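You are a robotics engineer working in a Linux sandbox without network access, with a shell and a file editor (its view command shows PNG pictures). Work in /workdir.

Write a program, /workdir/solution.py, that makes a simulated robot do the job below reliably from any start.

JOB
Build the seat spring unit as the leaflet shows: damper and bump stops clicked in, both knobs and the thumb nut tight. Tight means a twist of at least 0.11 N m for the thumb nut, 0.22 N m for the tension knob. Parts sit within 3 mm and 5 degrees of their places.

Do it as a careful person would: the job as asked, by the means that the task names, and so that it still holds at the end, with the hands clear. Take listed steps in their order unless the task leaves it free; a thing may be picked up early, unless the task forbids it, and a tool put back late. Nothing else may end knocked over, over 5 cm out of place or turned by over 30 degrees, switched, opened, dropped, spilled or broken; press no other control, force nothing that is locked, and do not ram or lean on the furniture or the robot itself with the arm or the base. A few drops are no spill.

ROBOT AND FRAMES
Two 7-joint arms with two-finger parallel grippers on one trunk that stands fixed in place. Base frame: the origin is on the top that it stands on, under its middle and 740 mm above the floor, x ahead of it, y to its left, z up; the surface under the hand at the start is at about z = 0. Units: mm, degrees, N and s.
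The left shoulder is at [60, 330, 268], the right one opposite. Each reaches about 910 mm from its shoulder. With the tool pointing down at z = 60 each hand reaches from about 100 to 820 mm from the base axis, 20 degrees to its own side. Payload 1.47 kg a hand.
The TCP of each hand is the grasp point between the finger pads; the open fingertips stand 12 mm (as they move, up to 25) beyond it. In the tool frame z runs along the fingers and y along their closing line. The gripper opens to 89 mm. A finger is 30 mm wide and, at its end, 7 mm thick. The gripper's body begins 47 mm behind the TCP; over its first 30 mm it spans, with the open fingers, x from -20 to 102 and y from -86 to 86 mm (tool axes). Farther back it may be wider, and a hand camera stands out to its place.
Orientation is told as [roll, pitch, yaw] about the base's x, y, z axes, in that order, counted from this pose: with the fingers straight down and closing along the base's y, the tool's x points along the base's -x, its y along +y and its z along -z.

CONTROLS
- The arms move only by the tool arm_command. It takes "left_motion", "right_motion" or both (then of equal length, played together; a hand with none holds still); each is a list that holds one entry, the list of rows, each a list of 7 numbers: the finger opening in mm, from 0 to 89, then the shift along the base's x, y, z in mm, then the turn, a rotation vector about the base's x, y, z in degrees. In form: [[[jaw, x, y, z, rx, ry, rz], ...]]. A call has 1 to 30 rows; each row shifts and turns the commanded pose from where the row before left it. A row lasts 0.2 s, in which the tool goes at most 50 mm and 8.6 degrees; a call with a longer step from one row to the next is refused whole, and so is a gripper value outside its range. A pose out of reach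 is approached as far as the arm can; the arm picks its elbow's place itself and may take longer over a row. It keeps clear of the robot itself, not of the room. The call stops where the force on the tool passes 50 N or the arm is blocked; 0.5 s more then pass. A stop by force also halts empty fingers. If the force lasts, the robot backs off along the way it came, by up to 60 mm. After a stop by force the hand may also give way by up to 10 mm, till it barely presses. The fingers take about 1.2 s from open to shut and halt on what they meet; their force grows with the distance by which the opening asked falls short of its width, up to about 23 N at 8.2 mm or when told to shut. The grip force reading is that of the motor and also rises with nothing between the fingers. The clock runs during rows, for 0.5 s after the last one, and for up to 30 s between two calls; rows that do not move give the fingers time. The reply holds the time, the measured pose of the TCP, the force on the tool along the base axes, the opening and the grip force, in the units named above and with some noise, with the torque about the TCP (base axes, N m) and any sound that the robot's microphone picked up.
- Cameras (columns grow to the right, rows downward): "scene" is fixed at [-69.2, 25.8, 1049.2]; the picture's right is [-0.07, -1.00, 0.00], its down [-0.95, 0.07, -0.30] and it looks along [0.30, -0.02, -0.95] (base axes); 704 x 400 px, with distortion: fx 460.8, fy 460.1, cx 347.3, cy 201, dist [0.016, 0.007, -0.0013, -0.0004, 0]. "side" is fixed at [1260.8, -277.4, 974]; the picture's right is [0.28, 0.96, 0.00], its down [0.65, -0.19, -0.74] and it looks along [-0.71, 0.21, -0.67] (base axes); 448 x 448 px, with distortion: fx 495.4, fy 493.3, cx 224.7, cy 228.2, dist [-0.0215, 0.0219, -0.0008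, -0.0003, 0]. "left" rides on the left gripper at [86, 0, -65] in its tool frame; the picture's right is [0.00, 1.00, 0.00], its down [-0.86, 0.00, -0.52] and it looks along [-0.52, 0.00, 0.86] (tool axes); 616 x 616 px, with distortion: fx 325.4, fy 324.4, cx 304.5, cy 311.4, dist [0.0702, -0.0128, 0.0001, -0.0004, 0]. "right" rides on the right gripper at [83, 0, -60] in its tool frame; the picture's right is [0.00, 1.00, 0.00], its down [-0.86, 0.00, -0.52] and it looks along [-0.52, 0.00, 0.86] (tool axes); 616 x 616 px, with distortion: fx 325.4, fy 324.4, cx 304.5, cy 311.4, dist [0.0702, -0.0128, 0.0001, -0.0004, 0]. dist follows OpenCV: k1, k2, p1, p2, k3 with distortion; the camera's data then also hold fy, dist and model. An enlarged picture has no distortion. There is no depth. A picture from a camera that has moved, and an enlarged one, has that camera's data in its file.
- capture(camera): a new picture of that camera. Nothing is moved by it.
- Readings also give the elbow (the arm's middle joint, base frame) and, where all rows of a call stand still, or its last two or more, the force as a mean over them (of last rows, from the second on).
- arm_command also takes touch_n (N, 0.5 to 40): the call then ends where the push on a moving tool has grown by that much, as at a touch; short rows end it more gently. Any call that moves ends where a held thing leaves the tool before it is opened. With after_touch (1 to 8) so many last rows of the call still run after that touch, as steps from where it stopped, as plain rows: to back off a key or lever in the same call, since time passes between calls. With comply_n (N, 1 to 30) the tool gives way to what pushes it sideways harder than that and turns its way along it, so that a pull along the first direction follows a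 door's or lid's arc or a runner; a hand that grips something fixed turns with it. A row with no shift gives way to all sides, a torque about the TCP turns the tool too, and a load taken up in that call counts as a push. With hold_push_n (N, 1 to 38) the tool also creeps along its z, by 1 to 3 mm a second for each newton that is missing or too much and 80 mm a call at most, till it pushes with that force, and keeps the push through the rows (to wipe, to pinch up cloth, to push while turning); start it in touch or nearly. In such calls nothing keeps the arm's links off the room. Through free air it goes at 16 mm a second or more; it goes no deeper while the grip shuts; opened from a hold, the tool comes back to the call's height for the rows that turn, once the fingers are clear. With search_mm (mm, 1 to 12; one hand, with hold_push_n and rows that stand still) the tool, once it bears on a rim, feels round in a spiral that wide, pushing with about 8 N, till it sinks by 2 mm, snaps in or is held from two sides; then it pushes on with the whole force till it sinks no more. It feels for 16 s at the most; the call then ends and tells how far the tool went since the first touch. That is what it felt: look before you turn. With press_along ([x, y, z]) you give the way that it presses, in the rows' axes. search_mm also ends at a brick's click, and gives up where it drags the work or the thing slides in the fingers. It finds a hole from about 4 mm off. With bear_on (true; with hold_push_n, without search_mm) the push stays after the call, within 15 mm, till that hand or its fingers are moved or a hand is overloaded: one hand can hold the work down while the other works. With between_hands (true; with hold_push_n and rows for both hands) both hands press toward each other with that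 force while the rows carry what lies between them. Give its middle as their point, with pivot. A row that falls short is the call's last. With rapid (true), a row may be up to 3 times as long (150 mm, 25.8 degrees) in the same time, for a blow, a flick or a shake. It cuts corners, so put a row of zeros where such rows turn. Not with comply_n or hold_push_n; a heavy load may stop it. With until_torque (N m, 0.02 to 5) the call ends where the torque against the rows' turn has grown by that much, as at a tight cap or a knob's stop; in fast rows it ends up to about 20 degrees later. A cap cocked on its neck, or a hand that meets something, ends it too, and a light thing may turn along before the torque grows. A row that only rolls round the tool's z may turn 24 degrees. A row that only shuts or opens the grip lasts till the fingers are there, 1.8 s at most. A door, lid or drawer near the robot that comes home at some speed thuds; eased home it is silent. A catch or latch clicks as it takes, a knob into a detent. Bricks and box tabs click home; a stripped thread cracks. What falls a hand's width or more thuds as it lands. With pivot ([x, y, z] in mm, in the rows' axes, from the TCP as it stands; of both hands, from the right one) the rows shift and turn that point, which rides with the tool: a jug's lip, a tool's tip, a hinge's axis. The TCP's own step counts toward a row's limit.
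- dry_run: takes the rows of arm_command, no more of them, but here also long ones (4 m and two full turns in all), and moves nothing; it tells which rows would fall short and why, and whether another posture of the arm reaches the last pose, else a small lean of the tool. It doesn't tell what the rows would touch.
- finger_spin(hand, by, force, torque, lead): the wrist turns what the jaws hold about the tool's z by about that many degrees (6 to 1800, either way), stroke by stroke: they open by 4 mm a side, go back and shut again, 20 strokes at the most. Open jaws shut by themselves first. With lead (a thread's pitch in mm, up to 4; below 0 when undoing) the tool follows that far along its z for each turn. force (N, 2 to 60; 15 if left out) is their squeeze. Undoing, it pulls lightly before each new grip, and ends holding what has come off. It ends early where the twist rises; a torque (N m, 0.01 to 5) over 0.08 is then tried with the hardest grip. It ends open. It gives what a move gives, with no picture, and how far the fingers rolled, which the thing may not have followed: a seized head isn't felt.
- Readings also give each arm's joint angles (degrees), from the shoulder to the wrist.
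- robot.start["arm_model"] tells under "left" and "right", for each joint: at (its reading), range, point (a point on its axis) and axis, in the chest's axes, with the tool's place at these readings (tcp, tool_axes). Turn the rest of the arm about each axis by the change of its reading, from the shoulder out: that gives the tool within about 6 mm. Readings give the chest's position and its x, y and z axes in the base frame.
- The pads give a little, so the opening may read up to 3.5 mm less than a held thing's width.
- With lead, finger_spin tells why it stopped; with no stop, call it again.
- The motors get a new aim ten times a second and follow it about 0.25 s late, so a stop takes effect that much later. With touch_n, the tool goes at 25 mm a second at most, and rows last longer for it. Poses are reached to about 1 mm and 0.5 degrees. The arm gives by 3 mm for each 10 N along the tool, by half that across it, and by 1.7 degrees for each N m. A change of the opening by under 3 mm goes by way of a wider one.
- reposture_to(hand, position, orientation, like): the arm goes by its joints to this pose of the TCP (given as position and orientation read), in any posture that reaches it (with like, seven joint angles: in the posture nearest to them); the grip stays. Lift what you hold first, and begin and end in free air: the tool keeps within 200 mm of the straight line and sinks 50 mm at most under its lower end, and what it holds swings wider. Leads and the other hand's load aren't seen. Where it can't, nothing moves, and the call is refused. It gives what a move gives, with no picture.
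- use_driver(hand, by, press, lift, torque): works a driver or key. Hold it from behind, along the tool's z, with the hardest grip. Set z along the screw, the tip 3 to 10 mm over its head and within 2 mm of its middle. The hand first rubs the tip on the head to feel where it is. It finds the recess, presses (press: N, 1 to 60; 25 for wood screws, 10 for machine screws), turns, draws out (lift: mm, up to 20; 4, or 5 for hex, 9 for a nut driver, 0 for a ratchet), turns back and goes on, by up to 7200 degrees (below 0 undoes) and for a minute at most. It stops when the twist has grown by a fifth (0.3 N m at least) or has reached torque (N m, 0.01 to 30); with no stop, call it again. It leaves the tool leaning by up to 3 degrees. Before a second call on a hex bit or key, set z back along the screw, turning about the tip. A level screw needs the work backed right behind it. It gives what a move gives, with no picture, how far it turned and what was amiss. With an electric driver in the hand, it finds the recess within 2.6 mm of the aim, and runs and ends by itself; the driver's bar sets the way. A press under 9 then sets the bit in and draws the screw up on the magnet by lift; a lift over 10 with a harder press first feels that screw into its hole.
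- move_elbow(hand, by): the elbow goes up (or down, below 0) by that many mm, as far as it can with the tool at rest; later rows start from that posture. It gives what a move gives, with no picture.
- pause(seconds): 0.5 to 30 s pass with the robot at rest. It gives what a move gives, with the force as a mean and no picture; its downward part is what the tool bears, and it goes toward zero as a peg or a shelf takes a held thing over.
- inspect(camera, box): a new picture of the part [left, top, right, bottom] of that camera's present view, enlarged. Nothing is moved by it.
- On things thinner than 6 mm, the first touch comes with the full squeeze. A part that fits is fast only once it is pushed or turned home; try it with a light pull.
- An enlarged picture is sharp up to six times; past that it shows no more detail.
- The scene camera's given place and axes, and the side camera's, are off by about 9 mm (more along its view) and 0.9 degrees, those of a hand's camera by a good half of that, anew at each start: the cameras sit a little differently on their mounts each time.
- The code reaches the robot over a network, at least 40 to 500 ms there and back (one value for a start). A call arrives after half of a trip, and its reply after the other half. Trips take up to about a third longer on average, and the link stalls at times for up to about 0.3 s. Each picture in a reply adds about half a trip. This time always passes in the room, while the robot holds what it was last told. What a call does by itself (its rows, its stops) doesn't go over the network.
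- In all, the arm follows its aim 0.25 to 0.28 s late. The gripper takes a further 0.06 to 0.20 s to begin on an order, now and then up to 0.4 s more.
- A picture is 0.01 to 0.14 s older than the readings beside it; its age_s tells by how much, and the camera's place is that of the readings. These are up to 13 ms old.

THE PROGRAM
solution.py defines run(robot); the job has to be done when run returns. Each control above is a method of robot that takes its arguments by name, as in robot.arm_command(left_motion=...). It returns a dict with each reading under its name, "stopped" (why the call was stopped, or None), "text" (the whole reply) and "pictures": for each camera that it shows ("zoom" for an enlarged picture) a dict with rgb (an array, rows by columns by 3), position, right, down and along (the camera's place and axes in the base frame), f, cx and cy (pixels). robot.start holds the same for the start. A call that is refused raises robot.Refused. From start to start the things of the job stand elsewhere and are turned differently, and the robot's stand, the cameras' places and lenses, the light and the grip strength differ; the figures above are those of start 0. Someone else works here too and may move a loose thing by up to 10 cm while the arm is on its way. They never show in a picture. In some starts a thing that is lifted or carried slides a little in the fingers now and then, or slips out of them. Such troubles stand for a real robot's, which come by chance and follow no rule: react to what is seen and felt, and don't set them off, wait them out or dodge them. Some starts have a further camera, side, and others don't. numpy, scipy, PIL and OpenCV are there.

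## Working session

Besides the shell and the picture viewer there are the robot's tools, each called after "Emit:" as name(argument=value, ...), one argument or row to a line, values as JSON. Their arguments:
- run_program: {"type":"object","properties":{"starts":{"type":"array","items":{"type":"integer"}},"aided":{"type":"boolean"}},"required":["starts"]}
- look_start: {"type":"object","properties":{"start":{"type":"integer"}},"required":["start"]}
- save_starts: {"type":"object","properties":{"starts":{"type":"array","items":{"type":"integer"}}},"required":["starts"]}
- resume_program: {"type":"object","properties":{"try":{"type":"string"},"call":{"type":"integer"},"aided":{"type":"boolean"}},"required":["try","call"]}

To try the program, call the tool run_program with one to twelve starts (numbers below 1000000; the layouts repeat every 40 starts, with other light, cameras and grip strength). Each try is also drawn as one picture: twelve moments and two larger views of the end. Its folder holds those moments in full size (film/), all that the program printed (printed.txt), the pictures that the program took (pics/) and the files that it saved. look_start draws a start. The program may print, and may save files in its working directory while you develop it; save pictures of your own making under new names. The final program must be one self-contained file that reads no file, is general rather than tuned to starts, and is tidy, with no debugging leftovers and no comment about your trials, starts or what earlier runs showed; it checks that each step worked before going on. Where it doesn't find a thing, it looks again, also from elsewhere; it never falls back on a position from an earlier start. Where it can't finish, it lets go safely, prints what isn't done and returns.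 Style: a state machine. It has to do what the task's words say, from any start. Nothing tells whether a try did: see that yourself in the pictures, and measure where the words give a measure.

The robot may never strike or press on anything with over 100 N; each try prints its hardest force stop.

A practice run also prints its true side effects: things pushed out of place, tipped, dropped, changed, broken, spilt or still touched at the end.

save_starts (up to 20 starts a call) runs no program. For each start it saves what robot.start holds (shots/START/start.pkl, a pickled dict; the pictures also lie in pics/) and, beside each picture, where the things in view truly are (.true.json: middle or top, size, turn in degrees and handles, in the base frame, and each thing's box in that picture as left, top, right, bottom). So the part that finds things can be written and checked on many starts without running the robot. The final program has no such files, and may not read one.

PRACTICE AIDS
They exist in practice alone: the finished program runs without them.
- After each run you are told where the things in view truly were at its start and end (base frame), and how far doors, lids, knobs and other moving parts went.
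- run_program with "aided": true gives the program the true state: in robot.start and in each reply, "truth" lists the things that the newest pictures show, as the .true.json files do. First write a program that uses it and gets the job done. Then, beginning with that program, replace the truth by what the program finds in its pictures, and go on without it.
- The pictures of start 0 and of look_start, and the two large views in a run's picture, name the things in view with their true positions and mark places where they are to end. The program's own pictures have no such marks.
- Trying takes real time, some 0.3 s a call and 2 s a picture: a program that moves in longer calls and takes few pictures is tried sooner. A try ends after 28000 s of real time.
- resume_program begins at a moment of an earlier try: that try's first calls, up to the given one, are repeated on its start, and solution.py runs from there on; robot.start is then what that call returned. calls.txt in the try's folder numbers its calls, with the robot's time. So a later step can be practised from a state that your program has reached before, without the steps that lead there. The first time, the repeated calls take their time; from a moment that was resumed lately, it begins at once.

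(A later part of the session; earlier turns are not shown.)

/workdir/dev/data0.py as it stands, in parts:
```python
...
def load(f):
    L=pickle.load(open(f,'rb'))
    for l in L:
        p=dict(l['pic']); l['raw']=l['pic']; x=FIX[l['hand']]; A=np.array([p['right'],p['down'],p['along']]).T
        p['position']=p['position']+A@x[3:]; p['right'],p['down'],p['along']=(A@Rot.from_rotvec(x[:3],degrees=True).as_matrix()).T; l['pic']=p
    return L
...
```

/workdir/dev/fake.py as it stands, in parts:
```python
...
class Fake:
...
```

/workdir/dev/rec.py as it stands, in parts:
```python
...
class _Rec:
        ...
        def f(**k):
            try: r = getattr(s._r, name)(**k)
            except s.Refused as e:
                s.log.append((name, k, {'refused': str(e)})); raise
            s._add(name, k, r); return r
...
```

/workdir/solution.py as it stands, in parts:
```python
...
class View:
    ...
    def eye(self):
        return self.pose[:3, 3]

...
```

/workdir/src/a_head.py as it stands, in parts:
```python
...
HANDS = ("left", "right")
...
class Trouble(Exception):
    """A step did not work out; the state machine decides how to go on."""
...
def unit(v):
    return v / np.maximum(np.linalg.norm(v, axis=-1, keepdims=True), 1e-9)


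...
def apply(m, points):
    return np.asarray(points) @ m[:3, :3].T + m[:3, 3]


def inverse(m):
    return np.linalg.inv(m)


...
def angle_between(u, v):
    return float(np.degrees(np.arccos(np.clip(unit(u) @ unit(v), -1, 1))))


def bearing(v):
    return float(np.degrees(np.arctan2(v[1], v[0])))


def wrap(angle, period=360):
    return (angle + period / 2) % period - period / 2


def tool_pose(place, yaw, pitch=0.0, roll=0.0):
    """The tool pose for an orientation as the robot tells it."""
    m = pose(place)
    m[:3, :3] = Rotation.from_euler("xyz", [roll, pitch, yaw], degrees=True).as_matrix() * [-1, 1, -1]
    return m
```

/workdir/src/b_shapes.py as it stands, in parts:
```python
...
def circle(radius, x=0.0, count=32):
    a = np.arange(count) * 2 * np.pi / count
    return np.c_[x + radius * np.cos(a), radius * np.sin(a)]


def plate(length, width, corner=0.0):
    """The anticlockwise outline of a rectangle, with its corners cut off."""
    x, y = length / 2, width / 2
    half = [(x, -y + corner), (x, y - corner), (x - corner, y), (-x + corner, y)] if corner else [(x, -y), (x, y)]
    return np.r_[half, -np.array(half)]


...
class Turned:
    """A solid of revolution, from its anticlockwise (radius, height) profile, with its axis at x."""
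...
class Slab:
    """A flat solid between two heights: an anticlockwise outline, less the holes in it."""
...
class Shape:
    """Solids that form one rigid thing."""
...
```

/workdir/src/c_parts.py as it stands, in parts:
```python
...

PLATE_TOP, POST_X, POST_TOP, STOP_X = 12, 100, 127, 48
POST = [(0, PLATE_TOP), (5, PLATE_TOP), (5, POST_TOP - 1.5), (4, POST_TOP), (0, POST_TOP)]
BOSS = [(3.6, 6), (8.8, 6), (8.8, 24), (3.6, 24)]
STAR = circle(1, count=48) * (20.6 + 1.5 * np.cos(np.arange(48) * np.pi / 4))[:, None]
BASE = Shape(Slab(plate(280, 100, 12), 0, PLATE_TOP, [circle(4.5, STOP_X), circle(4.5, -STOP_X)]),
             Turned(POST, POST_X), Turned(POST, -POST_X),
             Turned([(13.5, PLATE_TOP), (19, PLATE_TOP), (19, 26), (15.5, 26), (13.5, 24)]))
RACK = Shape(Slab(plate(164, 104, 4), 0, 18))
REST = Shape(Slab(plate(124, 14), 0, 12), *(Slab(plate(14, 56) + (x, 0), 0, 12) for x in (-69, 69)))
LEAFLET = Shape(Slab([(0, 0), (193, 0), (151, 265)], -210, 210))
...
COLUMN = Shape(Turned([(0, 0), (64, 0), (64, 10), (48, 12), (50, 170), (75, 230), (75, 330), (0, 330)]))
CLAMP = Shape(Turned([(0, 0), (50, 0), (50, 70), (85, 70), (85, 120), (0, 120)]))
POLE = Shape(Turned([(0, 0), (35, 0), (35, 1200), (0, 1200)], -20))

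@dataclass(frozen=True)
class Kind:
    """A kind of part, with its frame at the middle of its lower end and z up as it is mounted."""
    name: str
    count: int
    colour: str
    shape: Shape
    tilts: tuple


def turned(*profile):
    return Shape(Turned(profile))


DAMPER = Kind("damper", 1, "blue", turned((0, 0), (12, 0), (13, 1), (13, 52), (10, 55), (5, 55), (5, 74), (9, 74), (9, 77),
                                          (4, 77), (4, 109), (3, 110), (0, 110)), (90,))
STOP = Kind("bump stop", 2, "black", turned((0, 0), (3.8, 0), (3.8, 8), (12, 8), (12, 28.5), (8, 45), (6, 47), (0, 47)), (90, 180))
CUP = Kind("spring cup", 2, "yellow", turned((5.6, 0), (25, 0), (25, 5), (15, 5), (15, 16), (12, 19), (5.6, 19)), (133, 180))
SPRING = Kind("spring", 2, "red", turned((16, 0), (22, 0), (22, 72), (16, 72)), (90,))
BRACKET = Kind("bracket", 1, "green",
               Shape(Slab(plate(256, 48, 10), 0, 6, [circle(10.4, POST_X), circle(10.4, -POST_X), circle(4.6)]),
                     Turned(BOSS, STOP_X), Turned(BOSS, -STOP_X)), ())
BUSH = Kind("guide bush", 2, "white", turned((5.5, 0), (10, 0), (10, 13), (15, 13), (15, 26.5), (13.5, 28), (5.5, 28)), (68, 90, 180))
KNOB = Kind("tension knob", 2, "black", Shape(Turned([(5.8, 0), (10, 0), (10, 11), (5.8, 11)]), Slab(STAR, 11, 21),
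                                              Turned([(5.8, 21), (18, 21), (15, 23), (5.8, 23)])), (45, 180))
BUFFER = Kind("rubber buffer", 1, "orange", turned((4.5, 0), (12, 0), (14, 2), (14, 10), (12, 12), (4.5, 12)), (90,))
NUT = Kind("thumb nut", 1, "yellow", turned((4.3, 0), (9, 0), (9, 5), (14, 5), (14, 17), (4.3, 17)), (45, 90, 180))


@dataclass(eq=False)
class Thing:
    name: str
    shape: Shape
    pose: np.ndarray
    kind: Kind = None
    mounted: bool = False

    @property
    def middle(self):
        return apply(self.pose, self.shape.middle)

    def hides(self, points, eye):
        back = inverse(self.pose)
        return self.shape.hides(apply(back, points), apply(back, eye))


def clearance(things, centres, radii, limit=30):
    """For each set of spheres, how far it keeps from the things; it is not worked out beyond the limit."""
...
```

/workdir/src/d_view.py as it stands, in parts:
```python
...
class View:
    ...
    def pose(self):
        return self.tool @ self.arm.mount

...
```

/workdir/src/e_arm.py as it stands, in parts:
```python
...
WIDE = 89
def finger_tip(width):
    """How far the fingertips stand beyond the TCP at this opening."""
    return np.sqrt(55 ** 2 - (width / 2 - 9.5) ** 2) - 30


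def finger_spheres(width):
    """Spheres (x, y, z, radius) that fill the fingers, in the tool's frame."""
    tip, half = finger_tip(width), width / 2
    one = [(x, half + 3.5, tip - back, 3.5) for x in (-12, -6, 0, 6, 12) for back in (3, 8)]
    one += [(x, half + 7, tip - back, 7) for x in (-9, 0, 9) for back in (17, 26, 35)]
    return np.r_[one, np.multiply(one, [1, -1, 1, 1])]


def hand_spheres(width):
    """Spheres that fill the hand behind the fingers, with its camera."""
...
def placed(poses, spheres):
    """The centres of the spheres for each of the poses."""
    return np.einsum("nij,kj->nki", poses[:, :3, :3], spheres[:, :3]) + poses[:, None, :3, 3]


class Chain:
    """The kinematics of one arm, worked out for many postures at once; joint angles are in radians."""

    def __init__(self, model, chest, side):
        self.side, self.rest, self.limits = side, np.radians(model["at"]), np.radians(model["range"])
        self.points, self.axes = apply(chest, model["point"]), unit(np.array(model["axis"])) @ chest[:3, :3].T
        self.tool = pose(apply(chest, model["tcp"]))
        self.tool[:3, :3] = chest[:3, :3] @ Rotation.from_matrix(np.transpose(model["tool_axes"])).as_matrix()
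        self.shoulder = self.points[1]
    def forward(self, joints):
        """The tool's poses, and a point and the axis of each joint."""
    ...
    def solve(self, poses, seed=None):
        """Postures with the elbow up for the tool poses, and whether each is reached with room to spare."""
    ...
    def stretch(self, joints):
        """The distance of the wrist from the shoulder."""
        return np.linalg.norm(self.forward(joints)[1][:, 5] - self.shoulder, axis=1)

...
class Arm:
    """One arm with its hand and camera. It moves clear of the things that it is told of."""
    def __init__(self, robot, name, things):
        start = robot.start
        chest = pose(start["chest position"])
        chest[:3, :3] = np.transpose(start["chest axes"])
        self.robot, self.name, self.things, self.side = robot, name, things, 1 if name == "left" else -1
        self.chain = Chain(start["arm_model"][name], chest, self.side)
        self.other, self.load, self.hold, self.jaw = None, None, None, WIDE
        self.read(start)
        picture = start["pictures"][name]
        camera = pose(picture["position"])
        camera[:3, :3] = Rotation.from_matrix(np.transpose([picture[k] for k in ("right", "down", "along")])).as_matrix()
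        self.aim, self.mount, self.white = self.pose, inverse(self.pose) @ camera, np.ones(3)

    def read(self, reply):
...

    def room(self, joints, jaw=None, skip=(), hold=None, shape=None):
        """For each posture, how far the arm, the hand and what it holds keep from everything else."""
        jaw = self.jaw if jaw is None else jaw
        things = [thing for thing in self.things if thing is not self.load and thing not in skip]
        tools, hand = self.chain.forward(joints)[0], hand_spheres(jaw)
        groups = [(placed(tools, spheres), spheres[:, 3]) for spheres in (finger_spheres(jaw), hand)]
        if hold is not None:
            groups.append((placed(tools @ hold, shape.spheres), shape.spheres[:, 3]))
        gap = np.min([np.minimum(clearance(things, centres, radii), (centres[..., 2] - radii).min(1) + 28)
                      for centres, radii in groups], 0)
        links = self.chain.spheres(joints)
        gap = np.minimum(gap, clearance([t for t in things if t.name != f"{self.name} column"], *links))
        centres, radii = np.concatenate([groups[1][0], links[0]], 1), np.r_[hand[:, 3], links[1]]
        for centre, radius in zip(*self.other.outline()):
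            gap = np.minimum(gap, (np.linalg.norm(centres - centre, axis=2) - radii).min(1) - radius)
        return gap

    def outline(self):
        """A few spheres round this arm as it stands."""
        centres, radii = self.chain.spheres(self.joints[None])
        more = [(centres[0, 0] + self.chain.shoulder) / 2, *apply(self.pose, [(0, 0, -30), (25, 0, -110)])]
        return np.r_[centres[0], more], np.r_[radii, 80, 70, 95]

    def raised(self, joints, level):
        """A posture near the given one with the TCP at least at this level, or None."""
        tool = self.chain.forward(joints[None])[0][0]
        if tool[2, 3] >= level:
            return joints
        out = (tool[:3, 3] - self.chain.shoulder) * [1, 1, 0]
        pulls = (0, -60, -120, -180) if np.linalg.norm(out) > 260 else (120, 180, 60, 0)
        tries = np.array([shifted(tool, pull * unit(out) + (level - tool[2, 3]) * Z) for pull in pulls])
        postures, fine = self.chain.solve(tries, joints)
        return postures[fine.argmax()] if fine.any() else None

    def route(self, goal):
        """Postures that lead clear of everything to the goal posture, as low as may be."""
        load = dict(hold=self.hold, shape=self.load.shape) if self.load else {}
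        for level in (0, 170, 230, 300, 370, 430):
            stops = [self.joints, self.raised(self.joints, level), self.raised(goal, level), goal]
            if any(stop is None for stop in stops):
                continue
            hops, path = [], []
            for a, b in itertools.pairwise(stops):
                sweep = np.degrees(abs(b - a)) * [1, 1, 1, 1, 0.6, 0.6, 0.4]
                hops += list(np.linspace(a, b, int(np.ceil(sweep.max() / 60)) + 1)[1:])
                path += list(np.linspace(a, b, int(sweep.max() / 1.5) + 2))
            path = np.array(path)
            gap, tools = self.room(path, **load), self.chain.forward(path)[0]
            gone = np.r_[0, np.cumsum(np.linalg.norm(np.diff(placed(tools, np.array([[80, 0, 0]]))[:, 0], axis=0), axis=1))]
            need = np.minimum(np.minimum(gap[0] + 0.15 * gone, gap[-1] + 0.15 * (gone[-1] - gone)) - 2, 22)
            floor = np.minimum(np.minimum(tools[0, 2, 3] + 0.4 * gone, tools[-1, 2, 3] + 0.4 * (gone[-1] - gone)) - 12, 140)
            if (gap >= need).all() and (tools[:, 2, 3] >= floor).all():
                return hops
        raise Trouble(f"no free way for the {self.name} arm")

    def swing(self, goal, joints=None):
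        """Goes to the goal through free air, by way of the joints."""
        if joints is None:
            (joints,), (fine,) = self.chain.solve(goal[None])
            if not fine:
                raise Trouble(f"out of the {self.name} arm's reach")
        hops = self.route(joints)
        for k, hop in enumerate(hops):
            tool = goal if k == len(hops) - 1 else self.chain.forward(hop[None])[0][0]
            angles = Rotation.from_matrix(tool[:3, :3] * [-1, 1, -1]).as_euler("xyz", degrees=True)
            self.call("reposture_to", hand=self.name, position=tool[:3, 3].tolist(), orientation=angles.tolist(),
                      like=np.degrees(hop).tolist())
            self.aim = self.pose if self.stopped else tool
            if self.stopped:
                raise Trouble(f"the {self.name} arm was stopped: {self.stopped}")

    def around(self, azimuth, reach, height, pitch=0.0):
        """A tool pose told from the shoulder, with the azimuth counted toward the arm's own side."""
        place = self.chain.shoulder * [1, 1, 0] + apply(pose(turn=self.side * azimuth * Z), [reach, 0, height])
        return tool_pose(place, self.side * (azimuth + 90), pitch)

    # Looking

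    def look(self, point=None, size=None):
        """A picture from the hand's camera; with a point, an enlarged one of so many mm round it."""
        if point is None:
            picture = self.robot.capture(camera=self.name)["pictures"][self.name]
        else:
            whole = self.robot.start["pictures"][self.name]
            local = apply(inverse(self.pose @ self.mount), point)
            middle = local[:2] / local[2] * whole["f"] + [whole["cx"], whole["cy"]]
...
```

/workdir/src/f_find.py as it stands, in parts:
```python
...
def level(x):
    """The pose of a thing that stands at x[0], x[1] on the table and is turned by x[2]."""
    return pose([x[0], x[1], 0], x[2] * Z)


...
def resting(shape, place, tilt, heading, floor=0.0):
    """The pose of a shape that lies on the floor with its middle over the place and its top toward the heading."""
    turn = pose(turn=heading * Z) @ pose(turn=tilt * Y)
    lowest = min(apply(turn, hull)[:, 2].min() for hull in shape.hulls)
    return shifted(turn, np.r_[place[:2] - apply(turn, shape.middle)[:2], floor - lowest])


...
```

```bash
cd /workdir && python - <<'EOF'
p='src/c_parts.py'; s=open(p).read()
old=s[s.index('@dataclass(frozen=True)\nclass Kind'):s.index('@dataclass(eq=False)')]
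new='''@dataclass(frozen=True)
class Kind:
    """A kind of part. Its frame lies in the middle of its lower end, with z up as it is mounted."""
    name: str
    colour: str
    shape: Shape
    tilts: tuple  # how far it is tilted in the ways that it can lie other than upright
    band: tuple  # where the fingers take it: from and to which height, and how wide it is there
    seats: tuple  # how far along the base its places are
    height: float  # how high above the table it sits when mounted
    entry: float  # the height at which it meets its hole, post or rod


def turned(*profile):
    return Shape(Turned(profile))


POSTS = (POST_X, -POST_X)
DAMPER = Kind("damper", "blue",
              turned((0, 0), (12, 0), (13, 1), (13, 52), (10, 55), (5, 55), (5, 74), (9, 74), (9, 77), (4, 77),
                     (4, 109), (3, 110), (0, 110)), (90,), (1, 52, 26), (0,), PLATE_TOP, 26)
STOP = Kind("bump stop", "black",
            turned((0, 0), (3.8, 0), (3.8, 8), (12, 8), (12, 28.5), (8, 45), (6, 47), (0, 47)),
            (90, 180), (8, 28.5, 24), (STOP_X, -STOP_X), 4, PLATE_TOP)
CUP = Kind("spring cup", "yellow", turned((5.6, 0), (25, 0), (25, 5), (15, 5), (15, 16), (12, 19), (5.6, 19)),
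           (133, 180), (5, 16, 30), POSTS, PLATE_TOP, POST_TOP)
SPRING = Kind("spring", "red", turned((16, 0), (22, 0), (22, 72), (16, 72)), (90,), (0, 72, 44), POSTS, 17, POST_TOP)
BRACKET = Kind("bracket", "green",
               Shape(Slab(plate(256, 48, 10), 0, 6, [circle(10.4, POST_X), circle(10.4, -POST_X), circle(4.6)]),
                     Turned(BOSS, STOP_X), Turned(BOSS, -STOP_X)), (), (0, 6, 48), (0,), 89, ROD_TOP)
BUSH = Kind("guide bush", "white", turned((5.5, 0), (10, 0), (10, 13), (15, 13), (15, 26.5), (13.5, 28), (5.5, 28)),
            (68, 90, 180), (13, 26.5, 30), POSTS, 82, POST_TOP)
KNOB = Kind("tension knob", "black",
            Shape(Turned([(5.8, 0), (10, 0), (10, 11), (5.8, 11)]), Slab(STAR, 11, 21),
                  Turned([(5.8, 21), (18, 21), (15, 23), (5.8, 23)])), (45, 180), (11, 21, 39), POSTS, 110, POST_TOP)
BUFFER = Kind("rubber buffer", "orange", turned((4.5, 0), (12, 0), (14, 2), (14, 10), (12, 12), (4.5, 12)),
              (90,), (2, 10, 28), (0,), 95, ROD_TOP)
NUT = Kind("thumb nut", "yellow", turned((4.3, 0), (9, 0), (9, 5), (14, 5), (14, 17), (4.3, 17)),
           (45, 90, 180), (5, 17, 28), (0,), 107, ROD_TOP)
LEAFLET_ORDER = (DAMPER, STOP, CUP, SPRING, BRACKET, BUSH, KNOB, BUFFER, NUT)
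THREADS = {KNOB: (1.5, 0.22), NUT: (1.25, 0.11)}  # pitch, and the twist in N m that counts as tight


'''
s=s.replace(old,new).replace("PLATE_TOP, POST_X, POST_TOP, STOP_X = 12, 100, 127, 48","PLATE_TOP, POST_X, POST_TOP, STOP_X, ROD_TOP = 12, 100, 127, 48, 122")
s=s.replace('''    mounted: bool = False
''','''    seat: float = None  # how far along the base it is mounted
    fallen: bool = False
''')
open(p,'w').write(s)

p='src/e_arm.py'; s=open(p).read()
old=s[s.index('    def room(self'):s.index('    def outline(self)')]
new='''    def room(self, joints, jaw, skip=()):
        """For each posture, how far the arm and the hand keep from the things and from the other arm."""
        things = [thing for thing in self.things if thing is not self.load and thing not in skip]
        tools, hand = self.chain.forward(joints)[0], np.r_[finger_spheres(jaw), hand_spheres(jaw)]
        centres, (links, girths) = placed(tools, hand), self.chain.spheres(joints)
        gap = np.minimum(clearance(things, centres, hand[:, 3]),
                         clearance([thing for thing in things if thing is not self.column], links, girths))
        centres, radii = np.concatenate([centres, links], 1), np.r_[hand[:, 3], girths]
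        for centre, radius in zip(*self.other.outline()):
            gap = np.minimum(gap, (np.linalg.norm(centres - centre, axis=2) - radii).min(1) - radius)
        return gap

'''
s=s.replace(old,new)
old=s[s.index('    def route(self'):s.index('    def swing(self')]
new='''    def passable(self, path):
        """Whether the postures keep well clear of everything, and high, but for the two ends."""
        gap, tools = self.room(path, self.jaw), self.chain.forward(path)[0]
        low = lowest(tools, self.jaw)
        if self.load:
            points = placed(tools @ self.hold, self.load.shape.spheres)
            gap = np.minimum(gap, clearance([t for t in self.things if t is not self.load], points, np.ones(1)))
            low = np.minimum(low, points[..., 2].min(1))
        steps = np.linalg.norm(np.diff(placed(tools, 80 * np.eye(3)), axis=0), axis=2).max(1)
        gone = np.r_[0, np.cumsum(steps)]

        def enough(values, slope, plenty):
            ramp = np.minimum(values[0] + slope * gone, values[-1] + slope * (gone[-1] - gone))
            return (values >= np.minimum(ramp - 10 * slope - 1, plenty)).all()

        return enough(gap, 0.15, 22) and enough(low, 0.3, 90)

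    def route(self, goal):
        """Postures that lead clear of everything to the goal posture, as low as may be."""
        for height in (0, 170, 230, 300, 370, 430):
            stops = [self.joints, self.raised(self.joints, height), self.raised(goal, height), goal]
            if any(stop is None for stop in stops):
                continue
            hops, path = [], []
            for a, b in itertools.pairwise(stops):
                sweep = np.degrees(abs(b - a) * [1, 1, 1, 1, 0.6, 0.6, 0.4]).max()
                hops += list(np.linspace(a, b, int(np.ceil(sweep / 70)) + 1)[1:])
                path += list(np.linspace(a, b, int(sweep / 1.5) + 2))
            if self.passable(np.array(path)):
                return hops
        raise Trouble(f"no free way for the {self.name} arm")

'''
s=s.replace(old,new)
s=s.replace('''class Chain:''','''def lowest(tools, width):
    """The height of the hand's lowest point for each of the tool poses."""
    spheres = np.r_[finger_spheres(width), hand_spheres(width)]
    return (placed(tools, spheres)[..., 2] - spheres[:, 3]).min(1)


class Chain:''')
s=s.replace('''        self.other, self.load, self.hold, self.jaw = None, None, None, WIDE
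''','''        self.column = Thing("arm's foot", COLUMN, pose(self.chain.shoulder * [1, 1, 0]))
        things.append(self.column)
        self.other, self.load, self.hold, self.jaw = None, None, None, WIDE
''')
s=s.replace("    def raised(self, joints, level):","    def raised(self, joints, height):").replace('with the TCP at least at this level','with the TCP at least this high').replace("tool[2, 3] >= level","tool[2, 3] >= height").replace("(level - tool[2, 3])","(height - tool[2, 3])")
s=s.replace('''    # Looking
''','''    def park(self):
        """Takes the arm out of the other one's way."""
        place = self.around(75, 330, 400)
        if np.linalg.norm(place[:3, 3] - self.pose[:3, 3]) > 30:
            self.swing(place)

    def strain(self, joints):
        """A cost for postures near the end of a joint's range or of the arm's reach."""
        spare = np.degrees(np.minimum(joints - self.chain.limits[:, 0], self.chain.limits[:, 1] - joints)).min(1)
        return np.maximum(45 - spare, 0) / 25 + np.maximum(self.chain.stretch(joints) - 615, 0) / 15

    # Looking

    def viewpoint(self, point, distance, yaw=None, pitch=0.0):
        """A free pose near the wished one that sees the point, with its posture and its cost; or None."""
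        tries = np.array(list(itertools.product(range(0, 360, 20), (-30, -15, 0, 15, 30), (1, 1.3, 1.7))))
        tools = np.array([tool_pose((0, 0, 0), turn, lean) for turn, lean, _ in tries])
        cameras = tools @ self.mount
        eyes = point - cameras[:, :3, 2] * distance * tries[:, 2:]
        tools[:, :3, 3] = eyes - cameras[:, :3, 3]
        joints, fine = self.chain.solve(tools)
        cost = self.strain(joints) + abs(tries[:, 1] - pitch) / 20 + 3 * (tries[:, 2] - 1)
        cost += abs(joints - self.joints).sum(1) / 4 if yaw is None else abs(wrap(tries[:, 0] - yaw)) / 25
        fine &= (self.room(joints, self.jaw) > 25) & (lowest(tools, self.jaw) > 85)
        for k in sorted(np.flatnonzero(fine), key=lambda k: cost[k]):
            start = point + 45 * unit(eyes[k] - point) + np.c_[circle(12, count=4), np.zeros(4)]
            if not any(thing.hides(start, eyes[k]).any() for thing in self.things if thing.shape.high[2] > 200):
                return tools[k], joints[k], cost[k]
        return None
''')
open(p,'w').write(s)
EOF
cat > src/g_plan.py <<'EOF'

# ---------------------------------------------------------------- planning how to hold a part

GAP = 12  # how much wider than a part the fingers stand while they pass it
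DROPS = {CUP: range(0, 52, 3), SPRING: range(0, 22, 3)}  # how far above its place a part may be let slide down its post


@dataclass
class Pinch:
    """A way to hold a part: the part's pose in the tool's frame, the opening, and how poor a hold it is."""
    hold: np.ndarray
    width: float
    cost: float


@dataclass
class Station:
    """Where the hand takes or leaves a part, how high above that it hovers first, and in which posture."""
    tool: np.ndarray
    rise: float
    joints: np.ndarray
    drop: float
    cost: float


@dataclass
class Plan:
    arm: Arm
    pinch: Pinch
    pick: Station
    place: Station
    seat: float  # None where the part is only set down elsewhere on the table

    @property
    def cost(self):
        return self.pinch.cost + self.pick.cost + self.place.cost


def round_pinches(kind):
    """Holds on a round part, with the hand leaning about the closing line."""
    low, high, width = kind.band
    tip, found = finger_tip(width), []
    for lean in (0, 6, 12, 20, 28, 36, 45, 55, 90, 135):
        for sense, depth, aside in itertools.product((1, -1) if lean else (1,), (4, 7, 9, 13, 18), (0, 8, -8) if lean else (0,)):
            anchor = high - 2 if lean < 90 else low + 2
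            tool = pose(anchor * Z, (180 + sense * lean) * Y) @ pose([aside, 0, depth - tip])
            line = apply(inverse(tool), np.arange(low + 0.25, high, 0.5)[:, None] * Z)
            touch = 0.5 * ((abs(line[:, 0]) < 14) & (line[:, 2] < tip - 1)).sum()
            if touch >= 5:
                found.append(Pinch(inverse(tool), width, lean / 12 + max(14 - touch, 0) / 5 + abs(aside) / 16))
    return found


def bracket_pinches():
    """Holds across the bracket, with the hand leaning along it or rolled about it."""
    found = []
    for along, lean, roll, bite in itertools.product((0, 12, -12, 24, -24), (0, 8, -8, 16, -16),
                                                     (0, 6, -6, 12, -12, 18, -18, 24, -24), (5, 3.8)):
        sin, cos = abs(np.sin(np.radians(roll))), np.cos(np.radians(roll))
        width = 48 * cos + 6 * sin
        depth = 24 * sin - 3 * cos + bite - 15 * np.sin(np.radians(abs(lean)))
        tool = pose([along, 0, 3], roll * X) @ pose(turn=(180 + lean) * Y) @ pose((depth - finger_tip(width)) * Z)
        if not (lean and roll):
            found.append(Pinch(inverse(tool), width, abs(along) / 10 + abs(lean) / 4 + abs(roll) / 6 + 5 - bite))
    return found


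@functools.cache
def pinches(kind):
    """The holds in which only the pads touch the part, best first."""
    def clear(pinch):
        part, opening = [Thing(kind.name, kind.shape, pinch.hold)], pinch.width + GAP
        return all(clearance(part, spheres[None, :, :3], spheres[:, 3])[0] > least for spheres, least in (
            (finger_spheres(opening), 0.8), (finger_spheres(pinch.width + 3), 0.8), (hand_spheres(pinch.width), 2.5)))

    return sorted(filter(clear, bracket_pinches() if kind is BRACKET else round_pinches(kind)), key=lambda p: p.cost)


def spins(kind, place, free):
    """The part's pose turned about its own axis in all the ways that look the same to the fingers."""
    step = 180 if kind is BRACKET else 60 if kind is KNOB and not free else 15
    return np.array([place @ pose(turn=angle * Z) for angle in range(0, 360, step)])


def station(arm, part, pinch, places, clear_height, drops=(0,), beside=()):
    """The best tool pose that has the part at one of the places and can be reached from straight above, or None.

    The hand hovers with the part's frame at the clear height. It may come close to the things beside the place.
    """
    tools = places @ inverse(pinch.hold)
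    tools = tools[(abs(tools[:, 2, 1]) < 0.25) & (tools[:, 2, 2] < -0.5)]
    opening, rise, best = pinch.width + GAP, clear_height - places[0, 2, 3], None
    tools = tools[np.minimum(lowest(tools, opening), lowest(tools, pinch.width)) + drops[-1] > 0.6] if len(tools) else tools
    if not len(tools):
        return None
    joints, fine = arm.chain.solve(pose(rise * Z) @ tools)
    tools, joints = tools[fine], joints[fine]
    if not len(tools):
        return None
    lifts = np.unique(np.r_[drops, np.linspace(0, rise, 9)])
    ladder = np.concatenate([pose(lift * Z) @ tools for lift in lifts])
    postures, fine = arm.chain.solve(ladder, np.tile(joints, (len(lifts), 1)))
    far, near = (np.where(fine, arm.room(postures, opening, skip), -1).reshape(len(lifts), -1)
                 for skip in ((part, *beside), (part,)))
    strain = arm.strain(postures).reshape(len(lifts), -1).max(0)
    for drop in drops:
        free, touching = far[lifts >= drop].min(0), near[lifts >= drop].min(0) < (3 if drop else 0.8)
        cost = np.where(touching | (free < 1.5), np.inf, strain + 12 / np.maximum(free, 1) + drop / 30)
        cost += np.maximum(8 - near[lifts >= drop + 12].min(0, initial=8), 0) / 4
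        k = cost.argmin()
        if cost[k] < (best.cost if best else np.inf):
            best = Station(tools[k], rise, joints[k], drop, cost[k])
    return best


def pick_station(arm, part, pinch, things):
    top = apply(part.pose, part.shape.corners)[:, 2].max()
    beside = [thing for thing in things if thing.shape is (RACK if part.kind is DAMPER else REST if part.kind is BRACKET else None)]
    return station(arm, part, pinch, spins(part.kind, part.pose, False), part.pose[2, 3] + max(100 - top, 80), beside=beside)


def seat_station(arm, part, pinch, base, seat, things):
    kind = part.kind
    beside = [thing for thing in things if thing is base or thing.seat is not None]
    return station(arm, part, pinch, spins(kind, base.pose @ pose([seat, 0, kind.height]), True), POST_TOP + 12,
                   DROPS.get(kind, (0,)), beside)


def plan_mounting(arms, part, base, seats, things, limit=np.inf):
    """The best way to take the part straight to one of the seats, or None."""
    best = None
    for pinch in pinches(part.kind):
        if pinch.cost + 0.8 >= (best.cost if best else limit):
            break
        if part.kind in THREADS and np.linalg.norm(pinch.hold[:2, 2:]) > 0.01:
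            continue
        for arm in arms:
            pick = pick_station(arm, part, pinch, things)
            for seat in seats if pick else ():
                place = seat_station(arm, part, pinch, base, seat, things)
                if place and (not best or Plan(arm, pinch, pick, place, seat).cost < best.cost):
                    best = Plan(arm, pinch, pick, place, seat)
    return best

EOF
cat > dev/t_plan.py <<'EOF'
import sys; sys.path.insert(0,'dev')
from fake import *
TRUTH=pickle.load(open('/workdir/truth_all.pkl','rb'))
TN={'coil spring':'spring','seat bracket':'bracket'}; K={k.name:k for k in LEAFLET_ORDER}
import os
EXTRA=pickle.load(open('/workdir/extra.pkl','rb')) if os.path.exists('/workdir/extra.pkl') else {}
def scene(n):
    r=Fake(n); r.verbose=False; th=[Thing("clamp", CLAMP, pose()), Thing("pole", POLE, pose())]; arms=[Arm(r,h,th) for h in HANDS]; arms[0].other,arms[1].other=arms[::-1]
    for a in arms: a.joints=a.chain.solve(a.around(75,330,400)[None])[0][0]; a.pose=a.around(75,330,400)
    T=list(TRUTH[n]); T+=[t for t in EXTRA.get(n,[]) if t['name'] not in[x['name'] for x in T]]
    for t in T:
        nm=TN.get(t['name'],t['name']); c=np.array(t['centre'],float); P=level([c[0],c[1],t['yaw']])
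        if nm=='spring unit base': base=Thing('base',BASE,P); th.append(base)
        elif nm=='parts rack': th.append(Thing(nm,RACK,P))
        elif nm=='bracket rest': th.append(Thing(nm,REST,P))
        elif nm=='leaflet':
            v=unit(np.array([-P[1,0],P[0,0],0])); v*=np.sign(v@(c-base.pose[:3,3])); th.append(Thing(nm,LEAFLET,level([*(c-96.5*v)[:2],bearing(v)])@pose(turn=90*X)))
        elif nm=='bracket':
            top=t['foot_top_z'][1]; P=pose(c)@pose(turn=t['yaw']*Z)@pose(turn=(-t['tilt'] if t['tilt']>8 else 0)*X)@pose([0,0,-12]); P[2,3]+=max(0,-apply(P,BRACKET.shape.corners)[:,2].min()); th.append(Thing(nm,BRACKET.shape,P,BRACKET))
        else: th.append(Thing(nm,K[nm].shape,resting(K[nm].shape,c,t['tilt'] if t['tilt']>20 else 0,t['yaw']),K[nm]))
    return arms,th,base
def desc(p): return f"{p.arm.name[0]} {p.cost:.1f}(t{angle_between(p.pinch.hold[:3,2],-Z):.0f}"+(f" d{p.place.drop}" if p.place.drop else "")+")"
if __name__=='__main__':
  for k in LEAFLET_ORDER: p=pinches(k); print(k.name,len(p),[(round(angle_between(q.hold[:3,2],-Z)),round(q.cost,1),round(apply(inverse(q.hold),finger_tip(q.width)*Z)[2],1)) for q in p[:4]])
  for n in map(int,sys.argv[1:]):
    arms,th,base=scene(n); t=time.time(); out=[]
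    for k in LEAFLET_ORDER:
        seats=list(k.seats)
        for part in [x for x in th if x.kind is k]:
            p=plan_mounting(arms,part,base,seats,th); seat=p.seat if p else seats[0]; seats.remove(seat)
            out.append(k.name.split()[-1]+' '+(desc(p) if p else 'NONE')); part.pose=base.pose@pose([seat,0,k.height]); part.seat=seat
    print(n,' | '.join(out),f'{time.time()-t:.0f}s',flush=True)
EOF
export OMP_NUM_THREADS=1; python dev/t_plan.py 0 1 3 & python dev/t_plan.py 7 9 10 11 | tail -4; wait
```

```text
damper 241 [(0, np.float64(0.8), np.float64(41.0)), (0, np.float64(1.2), np.float64(43.0)), (6, np.float64(1.3), np.float64(41.0)), (6, np.float64(1.3), np.float64(41.0))]
bump stop 275 [(0, np.float64(0.0), np.float64(13.5)), (0, 0.0, np.float64(8.5)), (6, np.float64(0.5), np.float64(13.6)), (6, 0.5, np.float64(8.6))]
spring cup 28 [(0, np.float64(1.2), np.float64(7.0)), (0, np.float64(1.8), np.float64(10.0)), (6, np.float64(2.2), np.float64(7.9)), (6, np.float64(2.2), np.float64(7.9))]
spring 275 [(0, np.float64(0.0), np.float64(57.0)), (0, 0.0, np.float64(52.0)), (6, np.float64(0.5), np.float64(57.1)), (6, 0.5, np.float64(52.1))]
bracket 130 [(0, 0.0, np.float64(1.0)), (6, 1.0, np.float64(-1.5)), (6, 1.0, np.float64(-1.5)), (0, 1.2, np.float64(2.2))]
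guide bush 275 [(0, np.float64(0.1), np.float64(11.5)), (0, np.float64(0.1), np.float64(6.5)), (6, np.float64(0.6), np.float64(11.6)), (6, np.float64(0.6), np.float64(6.6))]
tension knob 275 [(0, np.float64(0.8), np.float64(10.0)), (0, np.float64(0.8), np.float64(6.0)), (0, np.float64(0.8), np.float64(1.0)), (0, np.float64(1.2), np.float64(12.0))]
rubber buffer 275 [(0, np.float64(1.2), np.float64(1.0)), (0, np.float64(1.2), np.float64(-1.0)), (0, np.float64(1.2), np.float64(-5.0)), (0, np.float64(1.2), np.float64(-10.0))]
thumb nut 275 [(0, np.float64(0.4), np.float64(2.0)), (0, np.float64(0.4), np.float64(-3.0)), (0, np.float64(0.8), np.float64(6.0)), (6, np.float64(0.9), np.float64(2.1))]
0 damper r 2.4(t0) | stop l 1.2(t0) | stop r 9.1(t55) | cup r 3.4(t0 d42) | cup l 3.5(t0 d42) | spring r 0.8(t0) | spring l 0.8(t0) | bracket NONE | bush l 1.9(t0) | bush l 2.5(t0) | knob r 2.1(t0) | knob NONE | buffer r 2.6(t0) | nut r 1.2(t0) 21s
1 damper r 2.5(t20) | stop l 3.1(t6) | stop l 0.8(t0) | cup r 3.8(t0 d42) | cup l 3.4(t0 d42) | spring r 1.0(t0) | spring r 2.0(t0) | bracket l 1.6(t0) | bush r 2.1(t0) | bush r 4.1(t6) | knob r 2.2(t0) | knob NONE | buffer r 3.2(t0) | nut l 1.3(t0) 69s
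3 damper r 1.9(t0) | stop r 0.9(t0) | stop l 1.5(t0) | cup l 4.1(t0 d42) | cup l 4.7(t0 d42) | spring r 2.6(t20) | spring l 3.2(t6) | bracket r 1.2(t0) | bush r 1.6(t0) | bush l 2.3(t0) | knob l 1.6(t0) | knob l 2.2(t0) | buffer r 3.2(t0) | nut r 1.7(t0) 53s
7 damper l 1.6(t0) | stop r 0.8(t0) | stop r 0.8(t0) | cup r 3.5(t0 d42) | cup l 6.0(t36) | spring NONE | spring r 3.8(t36) | bracket l 2.0(t0) | bush l 1.6(t0) | bush r 2.6(t6) | knob l 1.6(t0) | knob NONE | buffer r 2.7(t0) | nut l 1.2(t0) 33s
9 damper r 2.5(t0) | stop r 2.3(t0) | stop r 1.7(t0) | cup l 3.9(t0 d42) | cup r 4.3(t0 d42) | spring l 1.3(t6) | spring r 2.3(t0) | bracket l 2.8(t8) | bush r 2.2(t0) | bush r 2.3(t0) | knob NONE | knob r 2.6(t0) | buffer r 3.4(t0) | nut r 4.7(t0) 46s
10 damper r 2.0(t0) | stop r 0.8(t0) | stop r 1.2(t0) | cup r 5.0(t12 d36) | cup r 4.0(t0 d42) | spring r 2.0(t12) | spring l 1.0(t0) | bracket l 0.8(t0) | bush r 1.9(t0) | bush l 2.6(t6) | knob l 1.7(t0) | knob NONE | nut NONE 52s
11 damper r 2.0(t0) | stop r 0.8(t0) | stop r 10.5(t45) | cup l 3.4(t0 d42) | cup r 3.4(t0 d42) | spring l 1.1(t0) | spring r 0.8(t0) | bracket r 3.2(t6) | bush r 1.6(t0) | bush r 1.9(t0) | knob r 1.6(t0) | knob NONE | buffer r 2.8(t0) | nut r 1.6(t0) 22s
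```

```bash
cd /workdir && python - <<'EOF'
import sys; sys.path.insert(0,'dev')
from t_plan import *
arms,th,base=scene(0)
for part in [x for x in th if x.kind is KNOB]:
    p=pinches(KNOB)[0]
    print(part.pose[:3,3],[pick_station(a,part,p,th) is not None for a in arms],[[seat_station(a,part,p,base,s,th) is not None for s in POSTS] for a in arms])
print([t for t in TRUTH[0] if 'knob' in t['name']])
part=[x for x in th if x.kind is BRACKET][0]; print(part.pose, apply(part.pose,part.shape.corners)[:,2])
EOF
```

```text
[ 418. -449.    0.] [False, True] [[True, True], [True, True]]
[ 269. -382.    0.] [False, False] [[True, True], [True, True]]
[{'name': 'tension knob', 'centre': [418.0, -449.0, 12.0], 'size': [39.0, 45.0, 23.0], 'yaw': -94.0, 'tilt': 0, 'foot_top_z': [0.0, 23.0]}, {'name': 'tension knob', 'centre': [269.0, -382.0, 12.0], 'size': [39.0, 45.0, 23.0], 'yaw': -65.0, 'tilt': 0, 'foot_top_z': [0.0, 23.0]}]
[[  0.1  -0.9  -0.4 138.8]
 [  1.    0.1   0.  -19.6]
 [  0.   -0.4   0.9  11. ]
 [  0.    0.    0.    1. ]] [20.8 42.7  1.3 23.2 20.8 42.7  1.3 23.2]
```

```bash
cd /workdir && python - <<'EOF'
import sys; sys.path.insert(0,'dev')
from t_plan import *
arms,th,base=scene(0); a=arms[1]
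for r in(130,160,190,215,240,270):
    for z,p in((33,0),(115,0),(33,-20),(115,-20)):
        T=tool_pose([60+r,-330,z],-180,p); q,f=a.chain.solve(T[None]); print(r,z,p,np.degrees(q[0]).round(),f[0],end=' | ')
    print()
for n in range(40):
    o=[]
    for t in TRUTH[n][1:]:
        if t['name'] in('leaflet','parts rack','bracket rest'): continue
        d=sorted(np.linalg.norm(np.array(t['centre'][:2])-[60,s*330]) for s in(1,-1))
        if d[0]<225 : o.append(f"{t['name'].split()[-1]} {d[0]:.0f}/{d[1]:.0f}")
    print(n,o,end='; ')
EOF
```

```text
130 33 0 [   0. -116.    0.  181.    0.  104.    0.] False | 130 115 0 [  0. -92.  -0. 181.   0.  86.   0.] False | 130 33 -20 [  0. -28.   0. 179.   0.  50.   0.] False | 130 115 -20 [  0. -48.   0. 173.   0.  76.   0.] True | 
160 33 0 [  0. -64.  -0. 181.   0.  51.   0.] False | 160 115 0 [  0. -73.  -0. 181.   0.  70.   0.] False | 160 33 -20 [  0. -20.   0. 173.  -0.  47.   0.] False | 160 115 -20 [  0. -38.   0. 168.   0.  71.   0.] True | 
190 33 0 [  0. -35.  -0. 181.  -0.  30.   0.] False | 190 115 0 [  0. -58.   0. 178.   0.  60.   0.] False | 190 33 -20 [  0. -13.   0. 167.  -0.  46.   0.] True | 190 115 -20 [  0. -30.   0. 163.  -0.  67.   0.] True | 
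215 33 0 [  0. -26.   0. 180.  -0.  26.   0.] False | 215 115 0 [  0. -48.   0. 174.   0.  54.   0.] False | 215 33 -20 [  0.  -8.   0. 163.  -0.  46.   0.] True | 215 115 -20 [  0. -24.   0. 158.  -0.  66.   0.] True | 
240 33 0 [  0. -19.   0. 175.  -0.  24.   0.] False | 240 115 0 [  0. -39.   0. 170.   0.  49.   0.] True | 240 33 -20 [  0.  -4.   0. 158.  -0.  46.   0.] True | 240 115 -20 [  0. -18.   0. 154.  -0.  65.   0.] True | 
270 33 0 [  0. -12.   0. 169.  -0.  23.   0.] True | 270 115 0 [  0. -31.   0. 165.  -0.  45.   0.] True | 270 33 -20 [  0.   1.   0. 152.  -0.  47.   0.] True | 270 115 -20 [  0. -12.   0. 148.  -0.  64.   0.] True | 
0 ['cup 167/586', 'bush 191/619', 'knob 215/742']; 1 ['bracket 179/487', 'nut 208/685', 'stop 198/734', 'knob 113/729']; 2 ['buffer 165/589', 'cup 209/791', 'nut 191/498', 'knob 207/714']; 3 ['bracket 154/525', 'spring 153/723', 'stop 174/541']; 4 ['bracket 182/535', 'cup 155/749', 'knob 182/686']; 5 ['bracket 225/468', 'buffer 199/578', 'spring 204/689', 'stop 129/624', 'knob 218/442']; 6 ['buffer 186/699', 'spring 125/583', 'bush 126/538', 'nut 131/683']; 7 []; 8 ['knob 212/598', 'knob 180/722']; 9 ['knob 209/802']; 10 ['cup 124/543', 'spring 212/735', 'knob 101/559']; 11 ['cup 174/507', 'cup 219/457']; 12 ['bush 195/566']; 13 ['bush 178/515', 'spring 139/583', 'stop 147/674']; 14 ['bracket 183/499', 'cup 185/634', 'knob 148/587', 'stop 191/511']; 15 ['buffer 204/463', 'cup 224/436', 'spring 214/759', 'bush 216/634']; 16 []; 17 ['buffer 147/582', 'bush 100/563']; 18 []; 19 ['cup 133/618']; 20 ['cup 209/496', 'stop 187/785', 'knob 162/563', 'stop 207/694', 'knob 157/644']; 21 ['cup 160/727', 'spring 209/627', 'nut 155/621', 'knob 205/559', 'stop 148/675', 'knob 144/522']; 22 ['buffer 211/709', 'nut 216/582']; 23 ['buffer 117/709',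 'cup 202/691', 'bush 153/546', 'stop 183/641', 'knob 212/585']; 24 ['bracket 171/657', 'knob 194/502', 'knob 200/657']; 25 ['bracket 223/606', 'nut 152/555', 'knob 181/792']; 26 ['buffer 190/568', 'cup 157/723', 'bush 216/750']; 27 ['cup 200/686', 'knob 206/677']; 28 ['bracket 218/501', 'buffer 202/577', 'spring 129/688', 'nut 166/705', 'stop 218/633']; 29 ['bracket 190/516', 'cup 166/817']; 30 ['bracket 200/481', 'spring 170/762', 'knob 191/587']; 31 ['nut 198/727', 'knob 158/553']; 32 ['bracket 219/447', 'cup 147/645', 'spring 97/757', 'bush 143/673', 'spring 146/523', 'nut 98/563', 'stop 207/714']; 33 ['cup 146/570', 'nut 212/599', 'stop 114/547', 'knob 150/575']; 34 ['buffer 137/723', 'bush 204/791', 'stop 164/795', 'knob 188/701']; 35 ['buffer 219/573', 'cup 184/693', 'bush 200/460', 'stop 118/651']; 36 ['bracket 197/537', 'bush 179/481', 'nut 186/554']; 37 ['cup 181/672', 'bush 135/572', 'knob 174/632', 'knob 200/493']; 38 ['knob 180/525', 'stop 148/747', 'knob 163/652']; 39 ['bush 195/468', 'damper 178/535']; 
```

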